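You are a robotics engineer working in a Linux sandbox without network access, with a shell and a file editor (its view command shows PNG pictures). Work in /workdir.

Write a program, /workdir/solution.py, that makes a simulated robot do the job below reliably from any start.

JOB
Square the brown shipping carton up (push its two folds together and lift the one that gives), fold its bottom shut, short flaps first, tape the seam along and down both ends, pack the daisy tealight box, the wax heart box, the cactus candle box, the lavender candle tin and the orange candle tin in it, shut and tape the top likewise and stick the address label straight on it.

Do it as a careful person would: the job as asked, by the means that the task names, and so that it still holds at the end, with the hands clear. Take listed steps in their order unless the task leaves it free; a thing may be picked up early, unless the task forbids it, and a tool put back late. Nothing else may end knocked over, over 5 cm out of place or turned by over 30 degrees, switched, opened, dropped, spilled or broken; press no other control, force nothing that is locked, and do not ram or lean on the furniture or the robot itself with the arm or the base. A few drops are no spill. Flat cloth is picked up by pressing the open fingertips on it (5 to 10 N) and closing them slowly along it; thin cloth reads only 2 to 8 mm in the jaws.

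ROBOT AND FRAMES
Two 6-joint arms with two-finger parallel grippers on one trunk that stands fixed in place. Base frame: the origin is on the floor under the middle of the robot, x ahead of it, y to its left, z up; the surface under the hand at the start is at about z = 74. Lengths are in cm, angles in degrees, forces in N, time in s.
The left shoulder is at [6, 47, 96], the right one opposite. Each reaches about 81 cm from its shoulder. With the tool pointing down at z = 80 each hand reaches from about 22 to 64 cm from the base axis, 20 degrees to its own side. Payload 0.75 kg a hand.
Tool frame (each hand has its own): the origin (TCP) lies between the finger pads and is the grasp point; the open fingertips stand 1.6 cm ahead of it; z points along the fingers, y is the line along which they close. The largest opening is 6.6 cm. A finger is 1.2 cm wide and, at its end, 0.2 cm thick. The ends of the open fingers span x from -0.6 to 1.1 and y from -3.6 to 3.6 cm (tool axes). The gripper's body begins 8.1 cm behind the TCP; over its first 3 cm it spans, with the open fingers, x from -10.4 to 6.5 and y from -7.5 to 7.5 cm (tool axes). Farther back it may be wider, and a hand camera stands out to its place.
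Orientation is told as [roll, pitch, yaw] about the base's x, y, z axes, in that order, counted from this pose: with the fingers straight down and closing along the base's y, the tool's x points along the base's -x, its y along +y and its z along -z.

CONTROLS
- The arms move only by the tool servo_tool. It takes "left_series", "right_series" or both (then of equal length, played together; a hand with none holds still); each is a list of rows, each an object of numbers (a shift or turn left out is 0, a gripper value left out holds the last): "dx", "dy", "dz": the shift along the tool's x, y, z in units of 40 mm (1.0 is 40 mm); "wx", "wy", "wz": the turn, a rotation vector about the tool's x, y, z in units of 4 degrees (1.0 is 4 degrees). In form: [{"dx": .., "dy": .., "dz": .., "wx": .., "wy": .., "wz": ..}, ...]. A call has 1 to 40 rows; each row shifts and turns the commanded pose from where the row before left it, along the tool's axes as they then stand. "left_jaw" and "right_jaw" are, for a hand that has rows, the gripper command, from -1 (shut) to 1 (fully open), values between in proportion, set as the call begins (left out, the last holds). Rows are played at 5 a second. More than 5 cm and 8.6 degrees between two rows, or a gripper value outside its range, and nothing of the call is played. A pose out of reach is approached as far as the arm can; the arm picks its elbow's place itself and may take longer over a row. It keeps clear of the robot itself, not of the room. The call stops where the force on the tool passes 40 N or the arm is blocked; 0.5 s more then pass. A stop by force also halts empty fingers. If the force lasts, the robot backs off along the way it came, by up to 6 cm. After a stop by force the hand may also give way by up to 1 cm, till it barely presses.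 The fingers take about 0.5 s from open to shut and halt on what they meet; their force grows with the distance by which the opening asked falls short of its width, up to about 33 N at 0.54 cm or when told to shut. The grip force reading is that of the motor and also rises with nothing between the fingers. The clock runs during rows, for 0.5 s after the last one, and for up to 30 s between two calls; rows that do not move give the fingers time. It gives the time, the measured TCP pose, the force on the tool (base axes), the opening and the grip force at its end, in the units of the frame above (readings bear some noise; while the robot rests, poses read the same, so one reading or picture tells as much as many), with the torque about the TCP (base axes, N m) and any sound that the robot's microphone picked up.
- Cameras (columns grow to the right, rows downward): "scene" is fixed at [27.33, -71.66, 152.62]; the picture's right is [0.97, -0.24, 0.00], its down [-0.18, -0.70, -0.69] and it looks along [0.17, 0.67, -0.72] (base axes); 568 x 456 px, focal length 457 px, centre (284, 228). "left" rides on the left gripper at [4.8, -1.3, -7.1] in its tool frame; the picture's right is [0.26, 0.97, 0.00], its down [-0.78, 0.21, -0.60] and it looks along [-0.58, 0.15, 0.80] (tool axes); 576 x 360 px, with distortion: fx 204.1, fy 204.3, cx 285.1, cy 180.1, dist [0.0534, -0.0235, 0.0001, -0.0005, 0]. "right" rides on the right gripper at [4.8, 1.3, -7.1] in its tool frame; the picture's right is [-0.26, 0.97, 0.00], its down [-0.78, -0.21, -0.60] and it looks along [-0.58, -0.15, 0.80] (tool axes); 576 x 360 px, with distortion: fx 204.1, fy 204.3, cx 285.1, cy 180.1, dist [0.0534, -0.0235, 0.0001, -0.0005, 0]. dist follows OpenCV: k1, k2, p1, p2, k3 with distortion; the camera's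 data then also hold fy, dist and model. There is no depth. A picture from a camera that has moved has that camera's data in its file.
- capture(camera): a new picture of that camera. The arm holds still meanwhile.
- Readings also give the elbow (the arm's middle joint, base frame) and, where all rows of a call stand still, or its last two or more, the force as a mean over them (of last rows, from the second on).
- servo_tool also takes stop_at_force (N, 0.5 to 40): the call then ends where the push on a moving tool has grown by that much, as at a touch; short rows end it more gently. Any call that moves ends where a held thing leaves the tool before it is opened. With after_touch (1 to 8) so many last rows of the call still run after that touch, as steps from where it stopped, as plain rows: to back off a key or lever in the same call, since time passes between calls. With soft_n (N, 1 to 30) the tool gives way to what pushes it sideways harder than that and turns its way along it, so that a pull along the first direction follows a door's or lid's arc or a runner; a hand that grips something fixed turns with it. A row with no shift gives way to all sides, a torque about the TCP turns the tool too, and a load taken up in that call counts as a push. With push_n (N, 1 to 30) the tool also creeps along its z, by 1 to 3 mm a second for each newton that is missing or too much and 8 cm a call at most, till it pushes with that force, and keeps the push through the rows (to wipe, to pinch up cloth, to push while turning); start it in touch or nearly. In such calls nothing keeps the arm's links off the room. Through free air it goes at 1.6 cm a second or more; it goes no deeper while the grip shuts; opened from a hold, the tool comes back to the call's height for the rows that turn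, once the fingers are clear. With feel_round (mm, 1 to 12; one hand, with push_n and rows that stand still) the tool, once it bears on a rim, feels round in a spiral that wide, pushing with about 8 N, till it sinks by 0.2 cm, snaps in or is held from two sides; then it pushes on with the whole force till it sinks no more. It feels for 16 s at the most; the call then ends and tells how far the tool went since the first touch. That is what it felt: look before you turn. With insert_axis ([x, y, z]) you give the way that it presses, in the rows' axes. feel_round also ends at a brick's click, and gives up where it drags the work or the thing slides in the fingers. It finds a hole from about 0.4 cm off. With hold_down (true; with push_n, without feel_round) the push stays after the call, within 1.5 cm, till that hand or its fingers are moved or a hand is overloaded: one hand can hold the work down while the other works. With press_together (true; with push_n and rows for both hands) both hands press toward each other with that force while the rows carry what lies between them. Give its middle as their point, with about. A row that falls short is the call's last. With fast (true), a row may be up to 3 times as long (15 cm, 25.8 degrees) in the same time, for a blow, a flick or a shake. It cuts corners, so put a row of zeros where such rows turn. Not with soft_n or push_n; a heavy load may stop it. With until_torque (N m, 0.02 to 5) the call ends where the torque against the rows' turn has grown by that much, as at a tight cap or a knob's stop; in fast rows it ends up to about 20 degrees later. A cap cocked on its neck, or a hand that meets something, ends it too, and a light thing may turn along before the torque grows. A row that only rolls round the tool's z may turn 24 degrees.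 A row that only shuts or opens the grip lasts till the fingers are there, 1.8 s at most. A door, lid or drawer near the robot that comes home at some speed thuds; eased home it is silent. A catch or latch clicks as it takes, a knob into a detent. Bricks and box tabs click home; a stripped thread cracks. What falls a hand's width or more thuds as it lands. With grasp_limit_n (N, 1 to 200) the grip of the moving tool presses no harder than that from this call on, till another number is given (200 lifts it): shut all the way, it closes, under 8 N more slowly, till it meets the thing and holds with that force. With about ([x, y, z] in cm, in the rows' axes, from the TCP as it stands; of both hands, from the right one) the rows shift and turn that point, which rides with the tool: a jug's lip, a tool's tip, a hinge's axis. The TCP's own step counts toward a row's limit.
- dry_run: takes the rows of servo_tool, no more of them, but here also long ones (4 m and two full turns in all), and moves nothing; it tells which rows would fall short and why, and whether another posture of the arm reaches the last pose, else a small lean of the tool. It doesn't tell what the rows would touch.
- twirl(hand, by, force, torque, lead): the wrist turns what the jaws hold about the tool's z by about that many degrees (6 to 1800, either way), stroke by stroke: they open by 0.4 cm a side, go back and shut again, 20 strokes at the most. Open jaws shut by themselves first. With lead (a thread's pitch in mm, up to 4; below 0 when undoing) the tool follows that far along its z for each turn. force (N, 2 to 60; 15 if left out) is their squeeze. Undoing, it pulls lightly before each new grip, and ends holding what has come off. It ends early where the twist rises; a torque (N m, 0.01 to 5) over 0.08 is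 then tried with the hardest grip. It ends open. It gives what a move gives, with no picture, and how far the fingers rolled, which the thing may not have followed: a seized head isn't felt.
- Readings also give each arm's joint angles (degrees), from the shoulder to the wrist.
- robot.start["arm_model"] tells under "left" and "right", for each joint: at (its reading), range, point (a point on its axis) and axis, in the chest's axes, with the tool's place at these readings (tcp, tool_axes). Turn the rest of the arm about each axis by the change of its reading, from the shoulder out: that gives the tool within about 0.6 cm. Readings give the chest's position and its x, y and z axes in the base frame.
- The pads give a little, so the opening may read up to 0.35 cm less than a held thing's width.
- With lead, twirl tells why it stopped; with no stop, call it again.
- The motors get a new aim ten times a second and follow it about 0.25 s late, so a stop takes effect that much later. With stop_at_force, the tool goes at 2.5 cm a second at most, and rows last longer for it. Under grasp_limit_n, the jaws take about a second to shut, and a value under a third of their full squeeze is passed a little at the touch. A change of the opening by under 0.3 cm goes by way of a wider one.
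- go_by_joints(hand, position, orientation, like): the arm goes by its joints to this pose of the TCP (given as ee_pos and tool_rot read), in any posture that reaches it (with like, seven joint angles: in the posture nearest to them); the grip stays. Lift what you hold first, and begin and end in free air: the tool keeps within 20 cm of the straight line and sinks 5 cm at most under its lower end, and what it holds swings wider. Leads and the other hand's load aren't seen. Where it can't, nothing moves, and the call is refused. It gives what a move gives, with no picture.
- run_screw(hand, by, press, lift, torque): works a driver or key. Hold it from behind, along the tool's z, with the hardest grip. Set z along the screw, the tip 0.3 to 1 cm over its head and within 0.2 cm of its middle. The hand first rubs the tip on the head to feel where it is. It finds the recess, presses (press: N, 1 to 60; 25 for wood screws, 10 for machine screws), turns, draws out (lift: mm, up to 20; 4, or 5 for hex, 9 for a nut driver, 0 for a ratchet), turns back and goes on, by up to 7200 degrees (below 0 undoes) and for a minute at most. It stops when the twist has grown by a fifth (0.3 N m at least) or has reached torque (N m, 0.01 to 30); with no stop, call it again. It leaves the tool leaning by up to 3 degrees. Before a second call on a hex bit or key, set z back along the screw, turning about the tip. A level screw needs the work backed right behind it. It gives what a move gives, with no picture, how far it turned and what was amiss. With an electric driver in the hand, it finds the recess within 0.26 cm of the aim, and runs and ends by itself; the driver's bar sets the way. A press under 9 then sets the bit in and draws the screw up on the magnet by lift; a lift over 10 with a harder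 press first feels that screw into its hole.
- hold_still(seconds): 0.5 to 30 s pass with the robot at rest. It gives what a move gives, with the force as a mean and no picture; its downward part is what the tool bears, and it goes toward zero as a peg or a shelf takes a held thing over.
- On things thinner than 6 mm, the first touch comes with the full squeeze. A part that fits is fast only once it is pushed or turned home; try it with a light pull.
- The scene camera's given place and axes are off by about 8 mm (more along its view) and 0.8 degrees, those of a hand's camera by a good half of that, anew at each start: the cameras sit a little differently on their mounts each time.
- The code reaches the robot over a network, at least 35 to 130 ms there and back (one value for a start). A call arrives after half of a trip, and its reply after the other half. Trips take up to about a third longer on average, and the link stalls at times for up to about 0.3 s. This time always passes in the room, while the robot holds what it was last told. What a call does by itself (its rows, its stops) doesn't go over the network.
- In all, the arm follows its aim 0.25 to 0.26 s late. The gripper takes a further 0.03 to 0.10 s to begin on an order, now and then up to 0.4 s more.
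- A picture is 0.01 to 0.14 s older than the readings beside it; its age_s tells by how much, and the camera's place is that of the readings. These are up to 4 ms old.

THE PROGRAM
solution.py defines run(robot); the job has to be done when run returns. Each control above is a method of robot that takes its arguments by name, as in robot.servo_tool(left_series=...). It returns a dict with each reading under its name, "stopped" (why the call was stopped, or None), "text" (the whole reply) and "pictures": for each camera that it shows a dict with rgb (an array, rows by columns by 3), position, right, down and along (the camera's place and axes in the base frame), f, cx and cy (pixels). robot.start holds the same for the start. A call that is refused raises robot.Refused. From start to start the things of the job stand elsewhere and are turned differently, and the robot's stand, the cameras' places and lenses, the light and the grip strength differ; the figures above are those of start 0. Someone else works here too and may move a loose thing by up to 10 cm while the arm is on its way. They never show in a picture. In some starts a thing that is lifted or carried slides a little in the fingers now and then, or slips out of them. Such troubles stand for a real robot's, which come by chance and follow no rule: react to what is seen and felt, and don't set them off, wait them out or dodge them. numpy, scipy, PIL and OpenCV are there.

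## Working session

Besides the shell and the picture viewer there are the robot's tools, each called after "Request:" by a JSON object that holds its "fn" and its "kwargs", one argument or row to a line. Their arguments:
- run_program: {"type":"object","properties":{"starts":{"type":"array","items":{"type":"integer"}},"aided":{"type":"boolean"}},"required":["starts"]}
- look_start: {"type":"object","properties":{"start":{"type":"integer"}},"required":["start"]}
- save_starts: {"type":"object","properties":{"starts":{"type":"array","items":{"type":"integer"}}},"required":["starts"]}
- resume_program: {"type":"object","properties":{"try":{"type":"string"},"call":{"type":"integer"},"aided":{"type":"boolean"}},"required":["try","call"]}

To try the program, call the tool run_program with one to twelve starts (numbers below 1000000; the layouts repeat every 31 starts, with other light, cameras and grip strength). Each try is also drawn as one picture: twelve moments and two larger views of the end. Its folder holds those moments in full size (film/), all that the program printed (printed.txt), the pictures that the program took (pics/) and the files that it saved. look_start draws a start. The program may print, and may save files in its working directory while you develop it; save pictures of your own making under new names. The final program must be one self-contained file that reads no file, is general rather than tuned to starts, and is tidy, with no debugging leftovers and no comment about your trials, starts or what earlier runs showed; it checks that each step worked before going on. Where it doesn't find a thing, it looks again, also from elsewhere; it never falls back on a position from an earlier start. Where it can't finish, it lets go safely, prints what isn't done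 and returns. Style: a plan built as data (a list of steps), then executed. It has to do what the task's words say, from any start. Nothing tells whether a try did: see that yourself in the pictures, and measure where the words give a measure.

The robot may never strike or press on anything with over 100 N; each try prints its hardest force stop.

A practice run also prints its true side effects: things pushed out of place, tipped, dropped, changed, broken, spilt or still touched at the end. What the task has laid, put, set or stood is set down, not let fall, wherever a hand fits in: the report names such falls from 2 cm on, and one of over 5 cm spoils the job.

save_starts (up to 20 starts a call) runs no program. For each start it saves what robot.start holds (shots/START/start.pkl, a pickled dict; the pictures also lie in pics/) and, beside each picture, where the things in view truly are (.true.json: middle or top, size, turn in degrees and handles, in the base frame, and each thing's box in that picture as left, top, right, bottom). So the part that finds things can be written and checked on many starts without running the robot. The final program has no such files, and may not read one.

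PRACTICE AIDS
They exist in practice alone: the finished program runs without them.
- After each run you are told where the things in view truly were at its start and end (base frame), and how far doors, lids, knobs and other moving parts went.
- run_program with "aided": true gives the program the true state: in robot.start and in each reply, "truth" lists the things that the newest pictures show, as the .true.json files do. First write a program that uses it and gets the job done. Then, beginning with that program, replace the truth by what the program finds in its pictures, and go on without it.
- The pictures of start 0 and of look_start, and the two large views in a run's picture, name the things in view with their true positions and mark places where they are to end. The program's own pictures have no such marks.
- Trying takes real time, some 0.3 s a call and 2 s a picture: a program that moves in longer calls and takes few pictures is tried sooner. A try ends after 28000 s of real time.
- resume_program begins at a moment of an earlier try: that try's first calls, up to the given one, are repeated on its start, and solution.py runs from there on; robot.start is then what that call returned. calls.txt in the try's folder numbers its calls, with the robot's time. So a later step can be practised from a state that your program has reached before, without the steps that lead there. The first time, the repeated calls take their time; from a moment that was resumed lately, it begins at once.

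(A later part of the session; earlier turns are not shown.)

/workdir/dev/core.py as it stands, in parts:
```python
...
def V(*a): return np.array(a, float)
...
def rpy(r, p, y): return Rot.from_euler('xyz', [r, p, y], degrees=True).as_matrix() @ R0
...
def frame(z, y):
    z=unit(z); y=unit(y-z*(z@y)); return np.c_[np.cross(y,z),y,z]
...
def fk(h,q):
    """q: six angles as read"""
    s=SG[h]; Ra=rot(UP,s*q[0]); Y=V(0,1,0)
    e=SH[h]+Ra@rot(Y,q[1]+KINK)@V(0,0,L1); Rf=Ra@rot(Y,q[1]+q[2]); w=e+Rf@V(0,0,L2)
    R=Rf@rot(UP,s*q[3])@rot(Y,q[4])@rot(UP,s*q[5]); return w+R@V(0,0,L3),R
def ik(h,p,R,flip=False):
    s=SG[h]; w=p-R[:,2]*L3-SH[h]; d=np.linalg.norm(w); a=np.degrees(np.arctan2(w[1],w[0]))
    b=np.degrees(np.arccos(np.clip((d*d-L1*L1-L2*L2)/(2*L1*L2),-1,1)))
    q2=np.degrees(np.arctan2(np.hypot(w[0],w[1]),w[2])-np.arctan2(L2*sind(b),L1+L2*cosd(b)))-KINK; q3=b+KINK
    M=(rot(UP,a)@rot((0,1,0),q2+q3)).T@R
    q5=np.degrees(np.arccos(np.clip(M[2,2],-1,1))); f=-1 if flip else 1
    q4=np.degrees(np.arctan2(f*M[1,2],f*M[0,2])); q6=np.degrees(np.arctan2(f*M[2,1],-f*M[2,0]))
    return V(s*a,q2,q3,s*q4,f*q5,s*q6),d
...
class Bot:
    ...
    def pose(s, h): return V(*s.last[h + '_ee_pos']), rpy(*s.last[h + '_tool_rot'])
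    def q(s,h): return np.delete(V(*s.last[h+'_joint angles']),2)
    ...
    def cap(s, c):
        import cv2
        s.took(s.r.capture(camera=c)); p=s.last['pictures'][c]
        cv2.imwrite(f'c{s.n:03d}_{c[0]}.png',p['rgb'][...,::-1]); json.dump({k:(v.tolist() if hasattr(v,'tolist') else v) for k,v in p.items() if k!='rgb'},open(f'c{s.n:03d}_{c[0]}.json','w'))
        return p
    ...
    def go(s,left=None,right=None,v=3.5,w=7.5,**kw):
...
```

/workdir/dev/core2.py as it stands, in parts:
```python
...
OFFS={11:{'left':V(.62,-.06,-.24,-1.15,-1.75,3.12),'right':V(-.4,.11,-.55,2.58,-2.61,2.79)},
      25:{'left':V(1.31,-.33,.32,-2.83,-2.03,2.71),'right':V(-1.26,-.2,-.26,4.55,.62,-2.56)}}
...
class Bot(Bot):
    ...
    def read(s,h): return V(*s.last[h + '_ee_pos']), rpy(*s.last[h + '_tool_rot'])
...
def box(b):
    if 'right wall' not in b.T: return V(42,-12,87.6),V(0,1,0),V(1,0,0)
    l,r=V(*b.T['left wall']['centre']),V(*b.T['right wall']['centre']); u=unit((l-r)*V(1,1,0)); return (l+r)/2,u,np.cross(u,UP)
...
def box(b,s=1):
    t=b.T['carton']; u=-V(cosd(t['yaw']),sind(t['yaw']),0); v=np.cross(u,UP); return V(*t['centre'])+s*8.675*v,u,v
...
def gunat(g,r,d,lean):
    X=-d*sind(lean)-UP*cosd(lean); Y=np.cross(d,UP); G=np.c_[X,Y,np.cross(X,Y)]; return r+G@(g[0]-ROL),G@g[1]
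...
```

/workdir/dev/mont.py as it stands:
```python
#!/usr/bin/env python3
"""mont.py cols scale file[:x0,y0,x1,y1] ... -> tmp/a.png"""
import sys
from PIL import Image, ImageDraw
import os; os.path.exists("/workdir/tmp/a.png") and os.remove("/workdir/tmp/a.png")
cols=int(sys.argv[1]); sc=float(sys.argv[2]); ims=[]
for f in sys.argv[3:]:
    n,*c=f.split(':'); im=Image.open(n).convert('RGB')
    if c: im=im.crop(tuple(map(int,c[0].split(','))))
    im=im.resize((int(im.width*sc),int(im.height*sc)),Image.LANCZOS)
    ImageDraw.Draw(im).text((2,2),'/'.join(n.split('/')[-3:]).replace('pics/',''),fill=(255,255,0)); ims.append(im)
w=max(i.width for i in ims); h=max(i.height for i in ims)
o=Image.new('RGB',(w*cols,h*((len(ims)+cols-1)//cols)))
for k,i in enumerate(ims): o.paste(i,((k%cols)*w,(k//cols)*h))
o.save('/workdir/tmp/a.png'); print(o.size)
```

View /workdir/tmp/a.png

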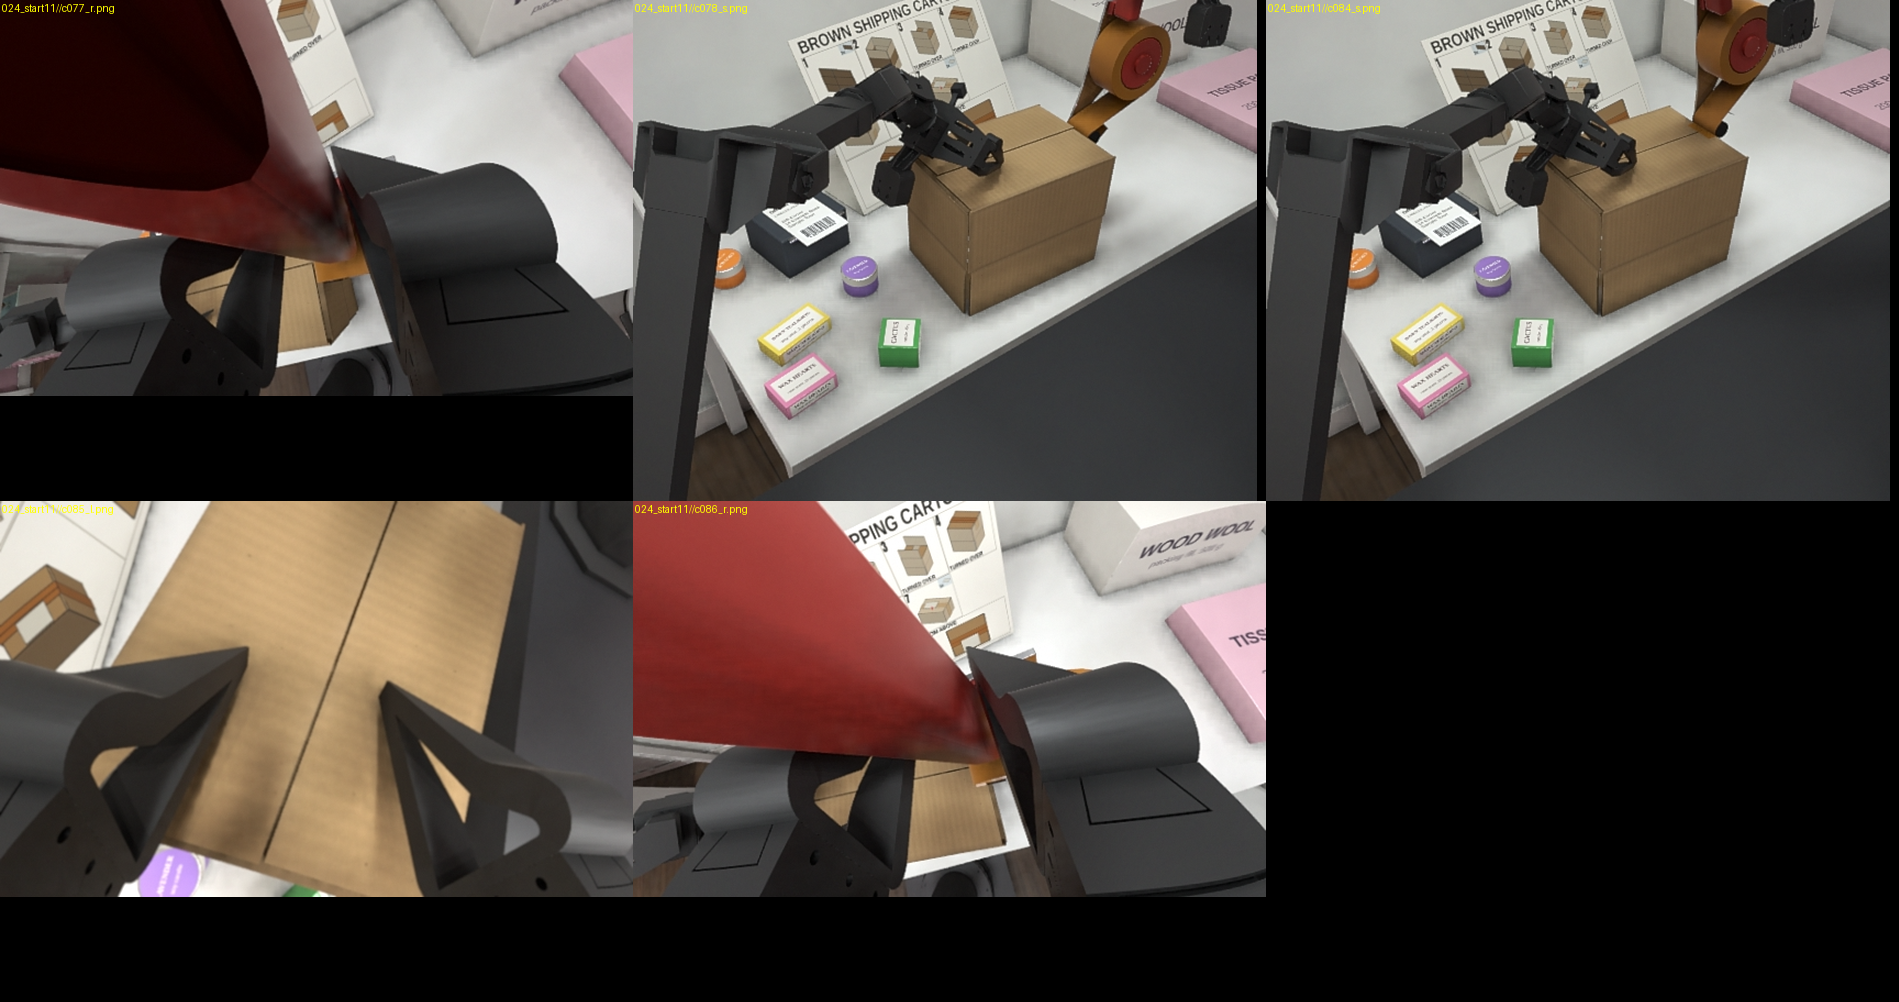

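```bash
cd /workdir && cat > dev/gunrec.py <<'E'
import sys,pickle,runpy,os
os.chdir('/workdir/tmp'); S={}; exec(open('/workdir/dev/core.py').read()+open('/workdir/dev/core2.py').read(),S); globals().update(S)
H=pickle.load(open(f'/workdir/runs/{sys.argv[1]}/cmds.pkl','rb'))
b=Bot.__new__(Bot); b.off=OFFS[int(sys.argv[1].split('start')[1])]
for n in sorted(H):
    if n<int(sys.argv[2]): continue
    b.cmd,b.T,b.aim,b.qd,b.fs,b.last=H[n]; t=b.T['red tape gun']
    if t['n']!=n: continue
    p,R=b.pose('right'); h=V(*t['handles'][0]); c=V(*t['centre'])
    print(n,'h',R.T@(h-p),'c-h',R.T@(c-h),'w',b.last['right_grip_width'],b.last['right_finger_force'],'dq',(b.q('right')+b.off['right']-b.qd['right']).round(1),'M',b.last['right_moment'],b.q('right').round())
E
python3 dev/gunrec.py 024_start11 56;  dev/mont.py 2 5 runs/024_start11/c078_s.png:370,40,520,170 runs/024_start11/c084_s.png:350,40,500,170
```

```text
56 h [ 3.93 -0.2  -2.38] c-h [-8.72  1.72  3.2 ] w 6.48 0.1 dq [-0.1  0.3 -0.2  0.6  0.9 -0.4] M [-0.43, 0.16, -0.32] [-20.  25. 126.  40.  22. -80.]
57 h [ 3.93 -0.2  -2.38] c-h [-8.72  1.72  3.2 ] w 6.48 0.1 dq [-0.1  0.3 -0.2  0.6  0.9 -0.4] M [-0.43, 0.16, -0.32] [-20.  25. 126.  40.  22. -80.]
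58 h [ 3.89 -0.11 -2.43] c-h [-8.77  1.94  3.2 ] w 2.17 27.8 dq [-0.5  0.5 -0.4  0.3  0.2 -0.6] M [0.04, 0.06, 0.04] [-21.  25. 126.  39.  22. -80.]
59 h [ 3.14 -0.11 -2.85] c-h [-7.86  1.84  5.12] w 2.16 27.9 dq [-0.1  1.2  0.3  0.4  0.4 -0.9] M [-0.2, 0.14, -0.01] [-16.   5. 108.  12.  56. -45.]
60 h [ 3.14 -0.11 -2.85] c-h [-7.86  1.84  5.12] w 2.16 27.9 dq [-0.1  1.2  0.3  0.4  0.4 -0.9] M [-0.2, 0.14, -0.01] [-16.   5. 108.  12.  56. -45.]
61 h [ 1.23  0.65 -3.42] c-h [-7.79  1.88  5.16] w 2.16 27.7 dq [-3.6  2.2 -0.9  5.1  0.3  3. ] M [-0.03, 0.17, -0.14] [  20.  -34.  131.  -34.   39. -125.]
62 h [ 1.17  0.6  -3.55] c-h [-7.76  1.85  5.18] w 2.16 28.0 dq [-1.5 -0.1  0.4  2.4 -1.1 -2.2] M [-0.09, 0.09, -0.13] [  22.  -36.  132.  -37.   37. -130.]
63 h [ 1.17  0.6  -3.55] c-h [-7.76  1.85  5.18] w 2.16 28.0 dq [-1.5 -0.1  0.4  2.4 -1.1 -2.2] M [-0.09, 0.09, -0.13] [  22.  -36.  132.  -37.   37. -130.]
64 h [ 1.16  0.65 -3.49] c-h [-7.76  1.86  5.17] w 2.16 28.1 dq [-1.4 -0.2  0.4  2.4 -1.1 -2.2] M [-0.06, 0.1, -0.16] [  23.  -36.  132.  -37.   37. -130.]
65 h [ 1.09  0.69 -3.39] c-h [-7.78  1.82  5.16] w 2.16 27.9 dq [-0.7 -0.   0.3  1.3 -0.4 -1. ] M [0.04, 0.02, -0.09] [ 38. -22. 130. -59.  42. -99.]
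66 h [ 1.14  0.56 -3.45] c-h [-7.75  1.92  5.18] w 2.16 27.9 dq [-0.9 -0.   0.5  1.4 -0.8 -1.2] M [0.2, -0.07, 0.15] [ 40. -21. 129. -59.  43. -97.]
67 h [ 1.15  0.63 -3.36] c-h [-7.8   1.92  5.11] w 2.16 27.8 dq [-0.7  0.1  0.4  1.4 -0.7 -1.1] M [0.19, -0.01, 0.13] [ 41. -20. 128. -60.  44. -96.]
68 h [ 1.12  0.69 -3.42] c-h [-7.77  1.84  5.17] w 2.16 27.6 dq [-0.8  0.1  0.3  1.2 -0.5 -1.5] M [-0.02, -0.02, 0.2] [ 42. -20. 127. -60.  44. -96.]
69 h [ 1.16  0.65 -3.36] c-h [-7.75  1.89  5.03] w 2.16 28.2 dq [-0.9  0.2  0.4  0.7 -0.3 -1.8] M [-0.2, 0.0, 0.23] [ 42. -19. 127. -61.  45. -96.]
70 h [ 1.16  0.65 -3.36] c-h [-7.75  1.89  5.03] w 2.16 28.2 dq [-0.9  0.2  0.4  0.7 -0.3 -1.8] M [-0.2, 0.0, 0.23] [ 42. -19. 127. -61.  45. -96.]
71 h [ 1.18  0.59 -3.39] c-h [-7.7   1.91  5.1 ] w 2.16 28.6 dq [-0.9 -0.1  0.7  0.9 -0.7 -2. ] M [-0.26, -0.13, 0.23] [ 42. -20. 126. -59.  46. -98.]
72 h [ 1.25  0.57 -3.4 ] c-h [-7.78  1.94  5.15] w 2.16 27.8 dq [-0.8 -0.1  0.8  0.6 -0.7 -1.5] M [-0.22, -0.14, 0.26] [  42.  -20.  124.  -58.   47. -100.]
73 h [ 1.19  0.59 -3.46] c-h [-7.74  2.06  5.18] w 2.17 28.6 dq [-0.8 -0.2  0.7  1.3 -0.7 -2.1] M [-0.25, -0.14, 0.17] [  42.  -21.  121.  -54.   49. -105.]
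74 h [ 1.18  0.55 -3.43] c-h [-7.74  2.07  5.17] w 2.16 27.6 dq [-0.8  0.   0.5  1.  -0.4 -1.5] M [-0.14, -0.19, 0.16] [  42.  -21.  117.  -51.   52. -109.]
75 h [ 1.12  0.57 -3.51] c-h [-7.68  2.06  5.26] w 2.16 27.6 dq [-0.8  0.   0.5  1.  -0.4 -1.5] M [-0.14, -0.19, 0.16] [  42.  -21.  117.  -51.   52. -109.]
76 h [ 1.12  0.57 -3.44] c-h [-7.68  2.07  5.25] w 2.18 28.2 dq [-0.7 -0.1  0.5  1.  -0.3 -1.5] M [-0.13, -0.21, 0.19] [  43.  -21.  117.  -51.   52. -109.]
77 h [ 1.12  0.57 -3.44] c-h [-7.6   2.05  5.2 ] w 2.18 28.2 dq [-0.7 -0.1  0.5  1.  -0.3 -1.5] M [-0.13, -0.21, 0.19] [  43.  -21.  117.  -51.   52. -109.]
78 h [ 1.12  0.57 -3.44] c-h [-7.6   2.05  5.2 ] w 2.18 28.2 dq [-0.7 -0.1  0.5  1.  -0.3 -1.5] M [-0.13, -0.21, 0.19] [  43.  -21.  117.  -51.   52. -109.]
79 h [ 1.11  0.64 -3.45] c-h [-7.61  2.01  5.28] w 2.18 27.9 dq [-0.8  0.1  0.3  1.3 -0.5 -1.5] M [0.04, -0.03, 0.15] [  45.  -19.  112.  -52.   57. -111.]
80 h [ 1.01  0.53 -3.36] c-h [-7.63  2.05  5.17] w 2.18 27.5 dq [-0.7 -0.1  0.6  0.5 -0.3 -1. ] M [-0.02, -0.06, 0.18] [  49.  -14.  107.  -55.   63. -111.]
81 h [ 1.1   0.5  -3.36] c-h [-7.67  2.34  5.17] w 2.19 27.6 dq [-0.6 -0.2  0.6  0.1 -0.2 -1.5] M [-0.31, 0.03, 0.28] [  51.  -13.  106.  -56.   64. -111.]
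82 h [ 1.11  0.39 -3.29] c-h [-7.6   2.77  5.03] w 2.21 27.6 dq [-0.8 -0.4  0.7 -0.3  0.1 -2.5] M [-0.65, 0.02, 0.25] [  52.  -10.  103.  -56.   66. -111.]
83 h [ 0.99  0.27 -3.17] c-h [-7.34  3.47  4.91] w 2.37 28.2 dq [-1.  -0.5  0.7 -0.5  0.3 -4. ] M [-1.04, -0.15, 0.28] [  55.   -5.   98.  -57.   69. -111.]
84 h [ 0.99  0.27 -3.17] c-h [-7.34  3.37  4.9 ] w 2.37 28.2 dq [-1.  -0.5  0.7 -0.5  0.3 -4. ] M [-1.04, -0.15, 0.28] [  55.   -5.   98.  -57.   69. -111.]
85 h [ 0.99  0.17 -3.19] c-h [-7.34  3.47  4.91] w 2.37 28.2 dq [-1.  -0.5  0.7 -0.5  0.3 -4. ] M [-1.04, -0.15, 0.28] [  55.   -5.   98.  -57.   69. -111.]
86 h [ 0.99  0.17 -3.19] c-h [-7.34  3.47  4.91] w 2.37 28.2 dq [-1.  -0.5  0.7 -0.5  0.3 -4. ] M [-1.04, -0.15, 0.28] [  55.   -5.   98.  -57.   69. -111.]
(1500, 650)
```

View /workdir/tmp/a.png

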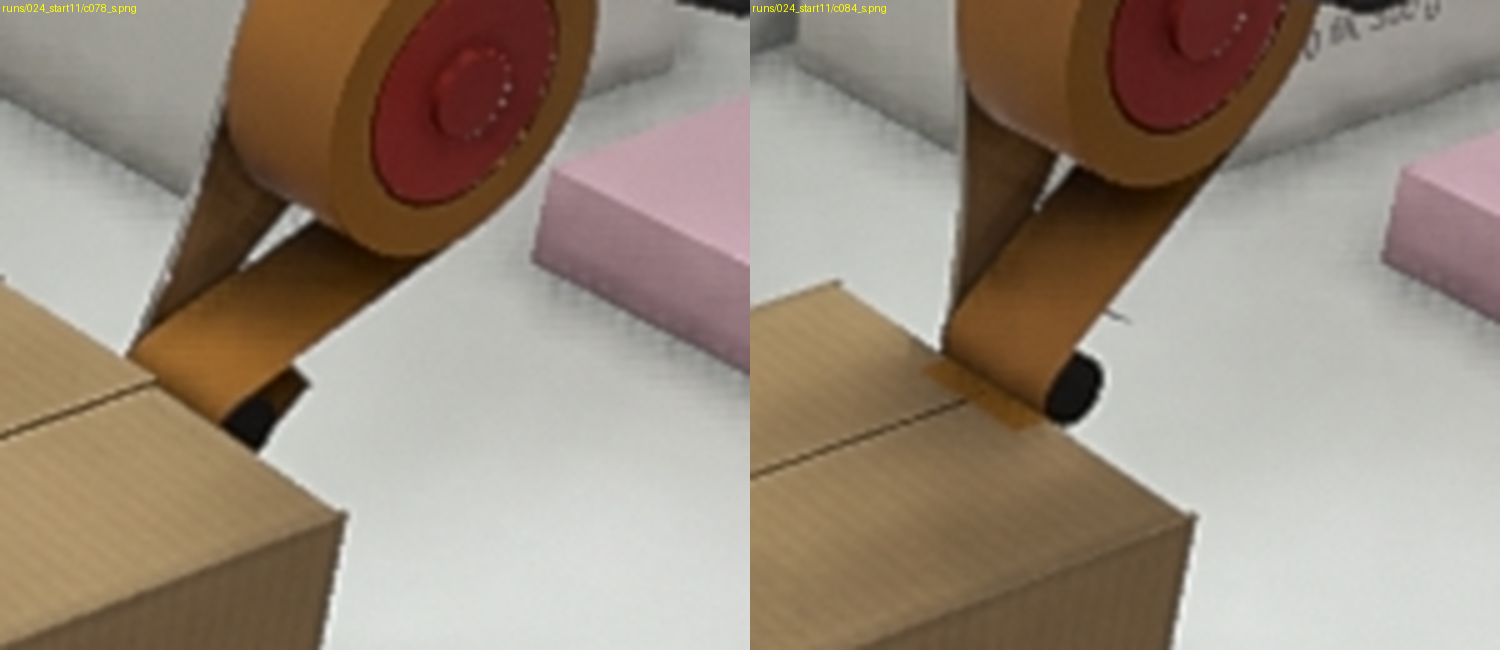

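```bash
cd /workdir
cat > dev/e11.py <<'E'
RESUME=dict(start=11,n0=60,cmds='023_start11')
def main(b):
    c,u,v=box(b); gr=(V(4.18,.7,.1),frame(V(.55,.84,.04),V(.01,-.05,1)))
    at=lambda x,z,l=0:gunat(gr,c+u*x+UP*z,u,l)
    b.cap('right'); p0=b.cmd['right']; q0=b.qd['right']; q1=ik('right',*at(-22,4,-8))[0]
    for f in (.25,.5,.75,1,.5,0):
        b.go(right=fk('right',q0+(q1-q0)*f),v=2,w=5,hold=3) if 0 else b.go(right=fk('right',q0+(q1-q0)*f),v=2,w=5); b.cap('right')
E
dev/mk e11.py
```

```text
mock ok 73
```

Request:
{"fn": "resume_program", "kwargs": {
  "try": "023_start11",
  "call": 60,
  "aided": true
}}

```text
start 11: the program ran to its end; ended at 138 s after 13 calls; force stops 0; side effects: parcel back bottom is still touched; parcel front bottom is still touched; parcel gun is still touched; picture: runs/025_start11/film.png
truly, at the start (base frame, cm): brown shipping carton middle [41.7, -11.5, 74.2], turned -84.0 degrees; daisy tealight box middle [42.2, 21.9, 75.2], turned -75.0 degrees; brown shipping carton inside top [37.3, -11.9, 82.8], turned -84.0 degrees; wax heart box middle [33.7, 25.1, 75.3], turned -82.0 degrees; cactus candle box middle [31.8, 11.5, 76.0], turned -38.0 degrees; lavender candle tin middle [46.2, 9.4, 75.9], turned -85.0 degrees; orange candle tin middle [59.5, 24.9, 75.9], turned 122.0 degrees; address label middle [57.1, 12.1, 81.5], turned -80.0 degrees; brown shipping carton left bottom flap middle [32.4, -8.9, 74.9], turned to 0.0 degrees (shut 90.0, open 0.0); brown shipping carton front bottom flap middle [32.4, -12.4, 74.2], turned to 0.0 degrees (shut 90.0, open 0.0); brown shipping carton left wall middle [41.4, -8.0, 74.9], turned to 2.0 degrees (shut 90.0, open 0.0); brown shipping carton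 back bottom flap middle [34.0, -29.3, 75.2], turned to 0.0 degrees (shut 90.0, open 0.0); brown shipping carton left top flap middle [50.3, -7.1, 74.9], turned to 0.0 degrees (shut 90.0, open 0.0); label feeder middle [59.7, 12.6, 77.7], turned -80.0 degrees; brown shipping carton front top flap middle [51.1, -10.6, 74.2], turned to 0.0 degrees (shut 90.0, open 0.0); brown shipping carton back wall middle [43.4, -28.4, 75.2], turned to 178.0 degrees (shut 90.0, open 0.0)
truly, at the end (base frame, cm): brown shipping carton middle [31.1, -11.7, 87.6], turned -94.0 degrees; daisy tealight box middle [42.2, 21.9, 75.2], turned -75.0 degrees; brown shipping carton inside top [39.7, -12.3, 92.1], turned -94.0 degrees; wax heart box middle [33.7, 25.1, 75.3], turned -82.0 degrees; cactus candle box middle [31.8, 11.5, 76.0], turned -38.0 degrees; lavender candle tin middle [46.2, 9.4, 75.9], turned -85.0 degrees; orange candle tin middle [59.5, 24.9, 75.9], turned 122.0 degrees; address label middle [57.1, 12.1, 81.5], turned -80.0 degrees; brown shipping carton left bottom flap middle [40.2, -4.6, 92.3], turned to 89.7 degrees (shut 90.0, open 0.0); brown shipping carton front bottom flap middle [35.4, -12.0, 92.9], turned to 87.9 degrees (shut 90.0, open 0.0); brown shipping carton back bottom flap middle [44.1, -12.9, 92.9], turned to 87.3 degrees (shut 90.0, open 0.0); red tape gun middle [51.4, -51.7, 94.5], turned 20.0 degrees; brown shipping carton left wall middle [40.5, -0.3, 87.6], turned to 88.8 degrees (shut 90.0, open 0.0); brown shipping carton back wall middle [48.4, -13.2, 87.6], turned to 91.2 degrees (shut 90.0, open 0.0); brown shipping carton right bottom flap middle [39.3, -20.3, 92.3], turned to 89.6 degrees (shut 90.0, open 0.0); brown shipping carton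 left top flap middle [40.5, -0.3, 78.6], turned to -0.0 degrees (shut 90.0, open 0.0)
truly, parts that move: brown shipping carton left bottom flap turns from 90 (shut) to 0 (open) degrees: 0 at the start, 0 to 89.7 on the way, 89.7 at the end; brown shipping carton front bottom flap turns from 90 (shut) to 0 (open) degrees: 0 at the start, 0 to 87.9 on the way, 87.9 at the end; brown shipping carton left wall turns from 90 (shut) to 0 (open) degrees: 2 at the start, 2 to 88.8 on the way, 88.8 at the end; brown shipping carton back bottom flap turns from 90 (shut) to 0 (open) degrees: 0 at the start, 0 to 87.3 on the way, 87.3 at the end; brown shipping carton left top flap turns from 90 (shut) to 0 (open) degrees: 0 at the start, 0 to 0 on the way, -0 at the end; brown shipping carton front top flap turns from 90 (shut) to 0 (open) degrees: 0 at the start, 0 to 0 on the way, 0 at the end; brown shipping carton back wall turns from 90 (shut) to 0 (open) degrees: 178 at the start, 91.2 to 178 on the way, 91.2 at the end; brown shipping carton right bottom flap turns from 90 (shut) to 0 (open) degrees: 89.6 at the start, 89.6 to 89.6 on the way, 89.6 at the end
```

```bash
cd /workdir && python3 dev/gunrec.py 025_start11 60; dev/mont.py 4 .8 $(dev/last)/c0*.png runs/024_start11/c077_r.png
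```

```text
60 h [ 3.14 -0.11 -2.85] c-h [-7.86  1.84  5.12] w 2.14 28.1 dq [-0.1  1.2  0.3  0.4  0.4 -0.9] M [-0.22, 0.1, -0.05] [-16.   5. 108.  12.  56. -45.]
61 h [ 3.14 -0.11 -2.85] c-h [-7.86  1.84  5.12] w 2.14 28.1 dq [-0.1  1.2  0.3  0.4  0.4 -0.9] M [-0.22, 0.1, -0.05] [-16.   5. 108.  12.  56. -45.]
62 h [ 2.88  0.67 -2.9 ] c-h [-7.76  1.9   5.15] w 2.14 27.9 dq [-0.6  1.2 -0.1  1.   0.3 -1.8] M [-0.25, 0.42, -0.04] [ -7.  -5. 113.  -0.  52. -67.]
63 h [ 2.88  0.67 -2.9 ] c-h [-7.76  1.9   5.15] w 2.14 27.9 dq [-0.6  1.2 -0.1  1.   0.3 -1.8] M [-0.25, 0.42, -0.04] [ -7.  -5. 113.  -0.  52. -67.]
64 h [ 2.25  1.12 -3.06] c-h [-7.82  1.85  5.15] w 2.14 27.5 dq [-0.9  0.7  0.4  1.4 -0.5 -2.4] M [-0.28, 0.29, -0.1] [  3. -15. 120. -13.  47. -88.]
65 h [ 2.25  1.12 -3.06] c-h [-7.72  1.86  5.16] w 2.14 27.5 dq [-0.9  0.7  0.4  1.4 -0.5 -2.4] M [-0.28, 0.29, -0.1] [  3. -15. 120. -13.  47. -88.]
66 h [ 1.53  1.06 -3.23] c-h [-7.74  1.83  5.17] w 2.14 27.9 dq [-1.1  0.4  0.2  1.7 -0.3 -2.3] M [-0.23, 0.19, -0.19] [  13.  -26.  125.  -25.   43. -109.]
67 h [ 1.58  1.01 -3.3 ] c-h [-7.76  2.    5.19] w 2.14 27.9 dq [-1.1  0.4  0.2  1.7 -0.3 -2.3] M [-0.23, 0.19, -0.19] [  13.  -26.  125.  -25.   43. -109.]
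68 h [ 1.1   0.68 -3.45] c-h [-7.75  1.9   5.18] w 2.14 28.0 dq [-1.3 -0.2  0.5  1.9 -0.9 -1.6] M [0.04, 0.05, -0.1] [  23.  -36.  132.  -38.   39. -129.]
69 h [ 1.08  0.58 -3.45] c-h [-7.75  1.9   5.18] w 2.14 28.0 dq [-1.3 -0.2  0.5  1.9 -0.9 -1.6] M [0.04, 0.05, -0.1] [  23.  -36.  132.  -38.   39. -129.]
70 h [ 2.27  1.11 -2.99] c-h [-7.81  1.89  5.13] w 2.14 27.8 dq [-0.7  0.9 -0.2  1.5  0.3 -2.4] M [-0.29, -0.21, 0.07] [  4. -15. 119. -13.  48. -88.]
71 h [ 2.25  1.16 -2.91] c-h [-7.8   1.84  5.04] w 2.14 27.8 dq [-0.7  0.9 -0.2  1.5  0.3 -2.4] M [-0.29, -0.21, 0.07] [  4. -15. 119. -13.  48. -88.]
72 h [ 3.17 -0.14 -2.88] c-h [-7.85  1.85  5.14] w 2.14 28.1 dq [ 0.   1.3  0.   0.4  0.5 -0.7] M [-0.3, 0.29, 0.02] [-16.   5. 107.  12.  56. -45.]
73 h [ 3.17 -0.14 -2.88] c-h [-7.85  1.85  5.14] w 2.14 28.1 dq [ 0.   1.3  0.   0.4  0.5 -0.7] M [-0.3, 0.29, 0.02] [-16.   5. 107.  12.  56. -45.]
(1840, 576)
```

View /workdir/tmp/a.png

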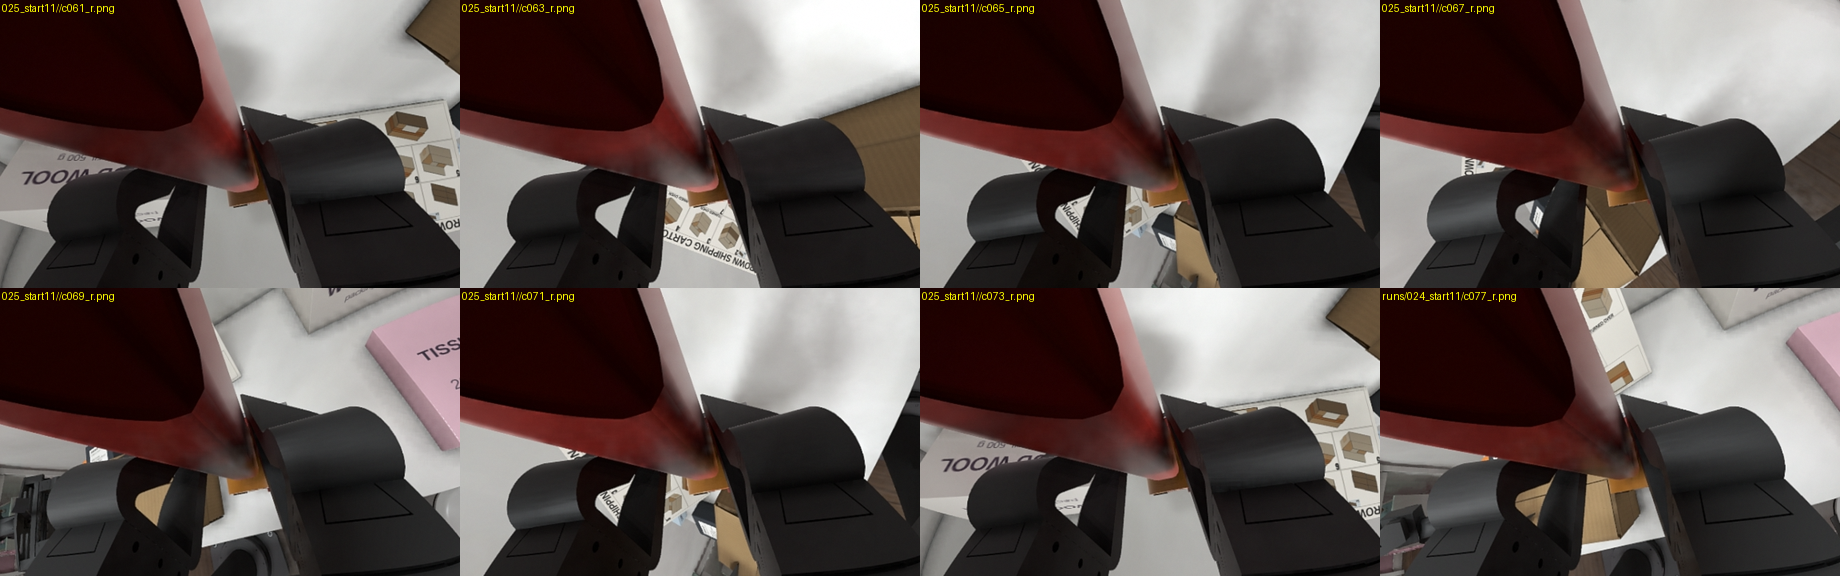

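```bash
cd /workdir && cat dev/cal2.py dev/cal1.py dev/camu.py dev/e3.py; cat > tmp/g1.py <<'E'
import sys,pickle,os
os.chdir('/workdir/tmp'); exec(open('/workdir/dev/core.py').read()+open('/workdir/dev/core2.py').read())
from scipy.optimize import least_squares
D=[]
for r,a,z in(('025_start11',60,99),('024_start11',63,66)):
  H=pickle.load(open(f'/workdir/runs/{r}/cmds.pkl','rb'))
  for n in H:
    T,L=H[n][1],H[n][5]
    if a<=n<=z and T['red tape gun']['n']==n:
      t=T['red tape gun']; q=np.delete(V(*L['right_joint angles']),2); D.append((q,V(*t['handles'][0]),V(*t['centre'])))
      p,R=V(*L['right_ee_pos']),rpy(*L['right_tool_rot'])
      print(n,p-fk('right',q)[0],R.T@(D[-1][1]-p),R.T@(D[-1][2]-D[-1][1]))
for wb,wo in((.01,100),(100,.02),(.1,.02)):
  def f(x):
    o=[]
    for q,h,c in D:
      p,R=fk('right',q+x[:6]); p=p+x[12:15]; o+=[p+R@x[6:9]-h,p+R@x[9:12]-c]
    return np.r_[np.ravel(o),(x[:6]-OFFS[11]['right'])*wo,x[12:15]*wb]
  s=least_squares(f,np.r_[OFFS[11]['right'],np.zeros(9)]); print(s.x,np.std(s.fun[:-9]))
E
python3 tmp/g1.py
```

```text
from cal1 import *
out,g=pickle.load(open('/workdir/tmp/cal.pkl','rb')); P=flat_edges(g)[0]
def chain(h,q):
    s=SG[h]; Y=V(0,1,0); Ra=rot(UP,s*q[0]); e=SH[h]+Ra@rot(Y,q[1]+KINK)@V(0,0,L1); Rf=Ra@rot(Y,q[1]+q[2]); w=e+Rf@V(0,0,L2)
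    R4=Rf@rot(UP,s*q[3]); R=R4@rot(Y,q[4])@rot(UP,s*q[5])
    return [SH[h],SH[h],e,w,w,w],[s*UP,Ra@Y,Ra@Y,s*Rf[:,2],R4@Y,s*R[:,2]],R
def grav(h,q):
    pts,ax,R=chain(h,q); m=[(1,.8,SH[h]+.68*(pts[2]-SH[h])),(2,.75,(pts[2]+pts[3])/2*.8+.2*pts[3]),(5,.7,pts[3]+R@V(-1.5,0,10.5))]
    return V(*[sum(np.cross(c-pts[j],-UP*k*9.81)@ax[j]/100 for i,k,c in m if i>=j) for j in range(6)])
if __name__=='__main__':
 for d,vs in out.items():
  for h in HANDS:
    A=[v for v in vs if v['h']==h and v['rms']<.6 and np.abs(v['x'][:3]).max()<3]
    for v in A:
        r=v['rec'][1]; p,R=V(*r[h+'_ee_pos']),rpy(*r[h+'_tool_rot']); v['q']=np.delete(r[h+'_joint angles'],2)
        v['ct']=R.T@(v['cam'].p-p),R.T@v['cam'].R; v['g']=grav(h,v['q']); v['e']=ik(h,*v['rec'][0][h])[0]-v['q']
    ct=np.mean([v['ct'][0] for v in A],0); Rt=Rot.from_matrix([v['ct'][1] for v in A]).mean().as_matrix()
    print(d,h,len(A),'ct',ct,np.std([v['ct'][0] for v in A],0))
    def model(v,x,feats):
        dq=x[:6]+sum(x[15+6*k:21+6*k]*f(v) for k,f in enumerate(feats))
        p,R=fk(h,v['q']+dq); c=v['cam'].moved(np.zeros(6)); c.p=p+R@(ct+x[6:9]); c.R=R@Rot.from_rotvec(np.radians(x[9:12])).as_matrix()@Rt
        return ((c.proj(P[v['ok']]@(rot(UP,x[14])@v['F']).T+v['c']+V(x[12],x[13],0))-v['hit'][v['ok']])*v['nn'][v['ok']]).sum(1)
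    FE=dict(g=lambda v:v['g'],sg=lambda v:np.tanh(v['g']/.02),e=lambda v:np.tanh(v['e']/.2),s=lambda v:sind(v['q']),c=lambda v:cosd(v['q']),l=lambda v:v['q']/90)
    for names in ([],['g'],['sg'],['e'],['s','c'],['l'],['g','sg'],['g','sg','e']):
        feats=[FE[n] for n in names]
        o=least_squares(lambda x:np.r_[np.concatenate([model(v,x,feats) for v in A]),x*.5,x[12:15]*30],np.zeros(15+6*len(feats)),loss='soft_l1')
        print('  ',names,round(np.mean(np.abs(o.fun)),2),o.x[:6],o.x[6:12] if len(names)!=1 else '',o.x[15:])
import sys; sys.path.insert(0,'/workdir/dev')
from camu import *; from core import *
import glob,pickle
from scipy.ndimage import map_coordinates, gaussian_filter
def recs(d):
    out={}; f=open(d+'/rec.pkl','rb'); last={}
    try:
        while 1:
            n,c,r=pickle.load(f); last={**last,**r}; out[n]=(c,last)
    except EOFError: return out
G0=V(13.6,13.2,-28.8,-29.1,11.5,11.9,-5.2,-4.5)
def flat_edges(g):
    z=lambda u:1.37-max(0,u+5)*.035
    E=[]
    for s in(-1,1):
        E+=[((-28,s*g[0]),(-6,s*g[0]),(0,-s)),((-4,s*g[1]),(11,s*g[1]),(0,-s)),((g[2],s*6),(g[2],s*13),(1,0)),((g[4],s*6),(g[4],s*12.6),(-1,0))]
    E+=[((g[3],-4),(g[3],4),(1,0)),((g[5],-4),(g[5],4),(-1,0))]
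    P=[];T=[];N=[];I=[]
    for k,(a,b,n) in enumerate(E):
        a,b=V(*a,z(a[0])),V(*b,z(b[0])); m=int(round(np.linalg.norm(b-a)))+1
        P+=list(np.linspace(a,b,m)); T+=[unit(b-a)]*m; N+=[V(*n,0)]*m; I+=[k]*m
    return np.array(P),np.array(T),np.array(N),np.array(I)
def search(cam,M,dark,P,T,N,w):
    uv=cam.proj(P); t=cam.proj(P+.1*T)-uv; n=np.c_[t[:,1],-t[:,0]]; n/=np.linalg.norm(n,axis=1)[:,None]
    n*=-np.sign(((cam.proj(P+.1*N)-uv)*n).sum(1))[:,None]
    s=np.arange(-w-3,w+3.1,.5); X=uv[:,None]+s[None,:,None]*n[:,None]-.5
    pr=map_coordinates(M,[X[...,1],X[...,0]],order=1,cval=np.nan)
    g=np.nan_to_num(pr[:,:-4]+pr[:,1:-3]-pr[:,3:-1]-pr[:,4:])/2; g=g[:,4:-4]; s=s[6:-6]
    k=np.clip(g.argmax(1),1,len(s)-2); i=np.arange(len(k)); a,b,c=g[i,k-1],g[i,k],g[i,k+1]
    o=s[k]+.5*np.clip((a-c)/(2*(a-2*b+c)-1e-9),-1,1); hit=uv+o[:,None]*n
    ok=(b>18)&(map_coordinates(dark,[hit[:,1],hit[:,0]],order=0,cval=1)==0)&(((P-cam.p)@cam.R[:,2])>3)
    return hit,n,ok
def maps(im):
    f=im.astype(np.float32); M=f[...,2]-f[...,0]
    d=((f.max(2)<75)&(M<14)).astype(np.uint8); d=cv2.morphologyEx(d,cv2.MORPH_OPEN,np.ones((7,7))); d[:2]=1;d[-2:]=1;d[:,:2]=1;d[:,-2:]=1
    return gaussian_filter(M,.6),cv2.dilate(d,np.ones((11,11)))
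if __name__=='__main__':
  out={}
  for d in sys.argv[1:]:
    R=recs(d); T={t['name']:t for n in R for t in R[n][1]['truth']}
    c=V(*T['brown shipping carton']['centre'][:2],74); yaw=T['brown shipping carton']['yaw']
    u=-V(cosd(yaw),sind(yaw),0); F=np.c_[u,np.cross(u,UP),UP]; views=[]
    for f in sorted(glob.glob(d+'/c*_[lr].png')):
        n=int(f[-9:-6]); h={'l':'left','r':'right'}[f[-5]]; cam=Cam(json.load(open(f[:-3]+'json'))); M,dk=maps(cv2.imread(f))
        P,Tn,N,I=flat_edges(G0); P=P@F.T+c; x=np.zeros(6)
        for w in(30,20,10,5,3):
            hit,nn,ok=search(cam.moved(x),M,dk,P,Tn@F.T,N@F.T,w)
            o=least_squares(lambda x:np.r_[((cam.moved(x).proj(P[ok])-hit[ok])*nn[ok]).sum(1),x[:3]*w/10,x[3:]*w/40],x,loss='soft_l1',f_scale=w/6); x=o.x
        views.append(dict(n=n,h=h,cam=cam,x=x,hit=hit,nn=nn,ok=ok,F=F,c=c,rec=R[n],rms=np.sqrt(np.mean(o.fun[:-6]**2))))
    out[d]=views
    print(d,np.percentile([v['rms'] for v in views],[10,50,90,100]),np.percentile([v['ok'].sum() for v in views],[0,10,50]))
  g=G0.copy(); A=[v for vs in out.values() for v in vs if v['rms']<1.5]
  res=lambda v,x,P:((v['cam'].moved(x).proj(P[v['ok']]@v['F'].T+v['c'])-v['hit'][v['ok']])*v['nn'][v['ok']]).sum(1)
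  for it in range(5):
    def f(g):
        P=flat_edges(g)[0]; return np.r_[np.concatenate([res(v,v['x'],P) for v in A]),(g-G0)*3]
    o=least_squares(f,g,loss='soft_l1',f_scale=.4); g=o.x; P=flat_edges(g)[0]
    for v in A: v['x']=least_squares(lambda x:np.r_[res(v,x,P),x[:3]*.2,x[3:]*.05],v['x'],loss='soft_l1',f_scale=.4).x
  print(g,np.median(np.abs(o.fun)))
  I=flat_edges(g)[3]; r=o.fun[:-8]; II=np.concatenate([I[v['ok']] for v in A]); print([round(np.median(np.abs(r[II==k])),2) for k in range(10)])
  pickle.dump((out,g),open('/workdir/tmp/cal.pkl','wb'))
  for v in A[:42:2]: print(v['n'],v['x'],np.delete(v['rec'][1][v['h']+'_joint angles'],2),v['ok'].sum())
import numpy as np, json, cv2
from scipy.spatial.transform import Rotation as Rot
from scipy.optimize import least_squares
np.set_printoptions(precision=2, suppress=True, linewidth=160)
class Cam:
    def __init__(s,d):
        s.p=np.array(d['position'],float); M=np.c_[d['right'],d['down'],d['along']]
        u,_,vt=np.linalg.svd(M); s.R=u@vt
        s.f=d['f']; s.fy=d.get('fy',d['f']); s.cx=d['cx']; s.cy=d['cy']; s.dist=np.array(d.get('dist',[0]*5),float)
    def moved(s,x):
        import copy; c=copy.copy(s); c.p=s.p+x[:3]; c.R=Rot.from_rotvec(np.radians(x[3:6])).as_matrix()@s.R; return c
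    def proj(s,P):
        Q=(np.asarray(P,float)-s.p)@s.R; x=Q[...,0]/Q[...,2]; y=Q[...,1]/Q[...,2]
        k1,k2,p1,p2,k3=s.dist; r2=np.minimum(x*x+y*y,3.2); g=1+k1*r2+k2*r2**2+k3*r2**3
        return np.stack([s.f*(x*g+2*p1*x*y+p2*(r2+2*x*x))+s.cx, s.fy*(y*g+p1*(r2+2*y*y)+2*p2*x*y)+s.cy],-1)
    def ray(s,uv):
        K=np.array([[s.f,0,s.cx],[0,s.fy,s.cy],[0,0,1]])
        n=cv2.undistortPoints(np.asarray(uv,float).reshape(-1,1,2),K,s.dist).reshape(-1,2)
        return np.c_[n,np.ones(len(n))]@s.R.T
    def on_z(s,uv,z):
        r=s.ray(uv); return s.p+r*((z-s.p[2])/r[:,2])[:,None]
def corners(t):
    c=np.array(t['centre']); h=np.array(t['size'])/2; R=Rot.from_euler('z',t['yaw'],degrees=True).as_matrix()
    return c+np.array([[a,b,d] for a in(-1,1) for b in(-1,1) for d in(-1,1)])*h@R.T
def shape(t):
    if 'tin' in t['name']:
        a=np.linspace(0,6.283,40); return np.array(t['centre'])+np.array([[2.7*np.cos(x),2.7*np.sin(x),z] for x in a for z in(-1.9,1.9)])
    return corners(t)
def true_cam(cam,things,W=576,H=360):
    T=[t for t in things if 'box' in t and 'size' in t and 'centre' in t and t.get('tilt')==0 and not any(k in t['name'] for k in('gun','carton','feeder'))]
    T=[t for t in T if t['box'][0]>0 and t['box'][1]>0 and t['box'][2]<W and t['box'][3]<H]
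    def res(x):
        c=cam.moved(x); r=[]
        for t in T:
            u=c.proj(shape(t)); r+=list(np.r_[u.min(0),u.max(0)]-t['box'])
        return np.r_[r,x[:3]*.2,x[3:]*.05]
    o=least_squares(res,np.zeros(6)); return o.x,len(T),np.sqrt(np.mean(o.fun[:-6]**2)) if T else 0
def rectify(cam,img,z,x0,x1,y0,y1,ppc):
    X,Y=np.meshgrid(np.arange(x0,x1,1/ppc),np.arange(y1,y0,-1/ppc))
    u=cam.proj(np.stack([X,Y,X*0+z],-1)).astype(np.float32)-0.5
    return cv2.remap(img,u[...,0],u[...,1],cv2.INTER_CUBIC)
def cam_in_tool(h):
    sg = 1 if h == 'left' else -1
    r = V(0.2588*sg, 0.9659, 0); a = V(-0.58, 0.1554*sg, 0.80); a -= r*(a@r); a /= np.linalg.norm(a)
    return V(4.8, -1.3*sg, -7.1), np.c_[r, np.cross(a, r), a]
def look_pose(h, eye, target, side, up_deg=18):
    a = unit(target - eye); d = unit(side - a*(a@side))
    C = np.c_[np.cross(d, a), d, a] @ rot((1,0,0), -up_deg)
    c, Ct = cam_in_tool(h); R = C @ Ct.T
    return eye - R @ c, R
def run(robot):
    b=Bot(robot); t=b.T['carton']; u=-V(cosd(t['yaw']),sind(t['yaw']),0); v=np.cross(u,UP); c=V(*t['centre'][:2],74)-8.5*u
    rng=np.random.default_rng(1)
    park={'left':fk('left',V(0,0,80,0,90,0)),'right':fk('right',V(-10,0,80,0,90,0))}
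    b.go(**park); b.cap('scene')
    for h in HANDS:
        P=[]
        while len(P)<36:
            eye=V(rng.uniform(28,55),rng.uniform(-50,22),rng.uniform(94,116))
            if not 24<np.linalg.norm(eye-c)<46: continue
            a=rng.uniform(-180,180)
            p,R=look_pose(h,eye,c+rng.normal(size=3)*2,V(cosd(a),sind(a),0),14); q,d=ik(h,p,R)
            if d<59 and 18<q[4]<118 and abs(q[3])<100 and abs(q[5])<160 and p[2]>89 and p[0]<52: P.append((q,(p,R)))
        q=b.q(h)
        while P:
            k=np.argmin([np.abs(x[0]-q).max() for x in P]); q,g=P.pop(k)
            b.go(**{h:g},v=4.5,w=8.2); b.cap(h)
            if len(P)%6==0: b.took(robot.hold_still(seconds=1)); b.cap(h)
        b.go(**{h:park[h]})
60 [-0.03  0.01  0.03] [ 2.01 -0.4  -2.85] [-8.29  1.15  4.63]
61 [-0.03  0.01  0.03] [ 2.01 -0.4  -2.85] [-8.29  1.15  4.63]
62 [-0.06  0.05 -0.01] [ 2.09 -0.06 -2.9 ] [-8.14  1.05  4.8 ]
63 [-0.06  0.05 -0.01] [ 2.09 -0.06 -2.9 ] [-8.14  1.05  4.8 ]
64 [-0.07  0.01  0.01] [ 1.9   0.2  -3.03] [-8.1   0.91  4.97]
65 [-0.07  0.01  0.01] [ 1.9   0.2  -3.03] [-8.    0.92  4.99]
66 [-0.08 -0.01  0.  ] [ 1.65  0.15 -3.21] [-7.9   0.85  5.19]
67 [-0.08 -0.01  0.  ] [ 1.71  0.11 -3.28] [-7.93  1.02  5.21]
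68 [-0.05 -0.05 -0.04] [ 1.62 -0.03 -3.48] [-7.79  0.92  5.37]
69 [-0.05 -0.05 -0.04] [ 1.61 -0.13 -3.49] [-7.79  0.92  5.37]
70 [-0.07  0.02 -0.02] [ 1.92  0.18 -2.99] [-8.09  0.95  4.95]
71 [-0.07  0.02 -0.02] [ 1.9   0.23 -2.9 ] [-8.07  0.9   4.86]
72 [-0.04 -0.01  0.06] [ 2.04 -0.41 -2.85] [-8.28  1.17  4.64]
73 [-0.04 -0.01  0.06] [ 2.04 -0.41 -2.85] [-8.28  1.17  4.64]
63 [-0.07  0.02  0.02] [ 1.71 -0.02 -3.53] [-7.8   0.9   5.36]
64 [-0.05 -0.02 -0.05] [ 1.73 -0.02 -3.52] [-7.8   0.9   5.36]
65 [-0.05 -0.05 -0.04] [ 1.12 -0.04 -3.3 ] [-7.98  0.86  5.1 ]
66 [-0.04  0.01 -0.  ] [ 1.13 -0.11 -3.35] [-7.97  0.99  5.1 ]
[-0.4   0.11 -0.55  2.58 -2.61  2.79  1.74 -0.06 -2.31 -6.05  1.81  2.84 -1.37 -0.54  0.06] 0.03696875178404329
[-0.52  0.35  1.43  0.16 -4.5   2.79  1.95  0.39 -3.88 -5.99  2.02  1.11 -0.   -0.   -0.  ] 0.0837977816797964
[-0.69 -0.06 -0.43  2.53 -2.86  2.79  1.79 -0.01 -2.49 -6.    1.9   2.64 -1.24 -0.33 -0.15] 0.033025160552661983
```

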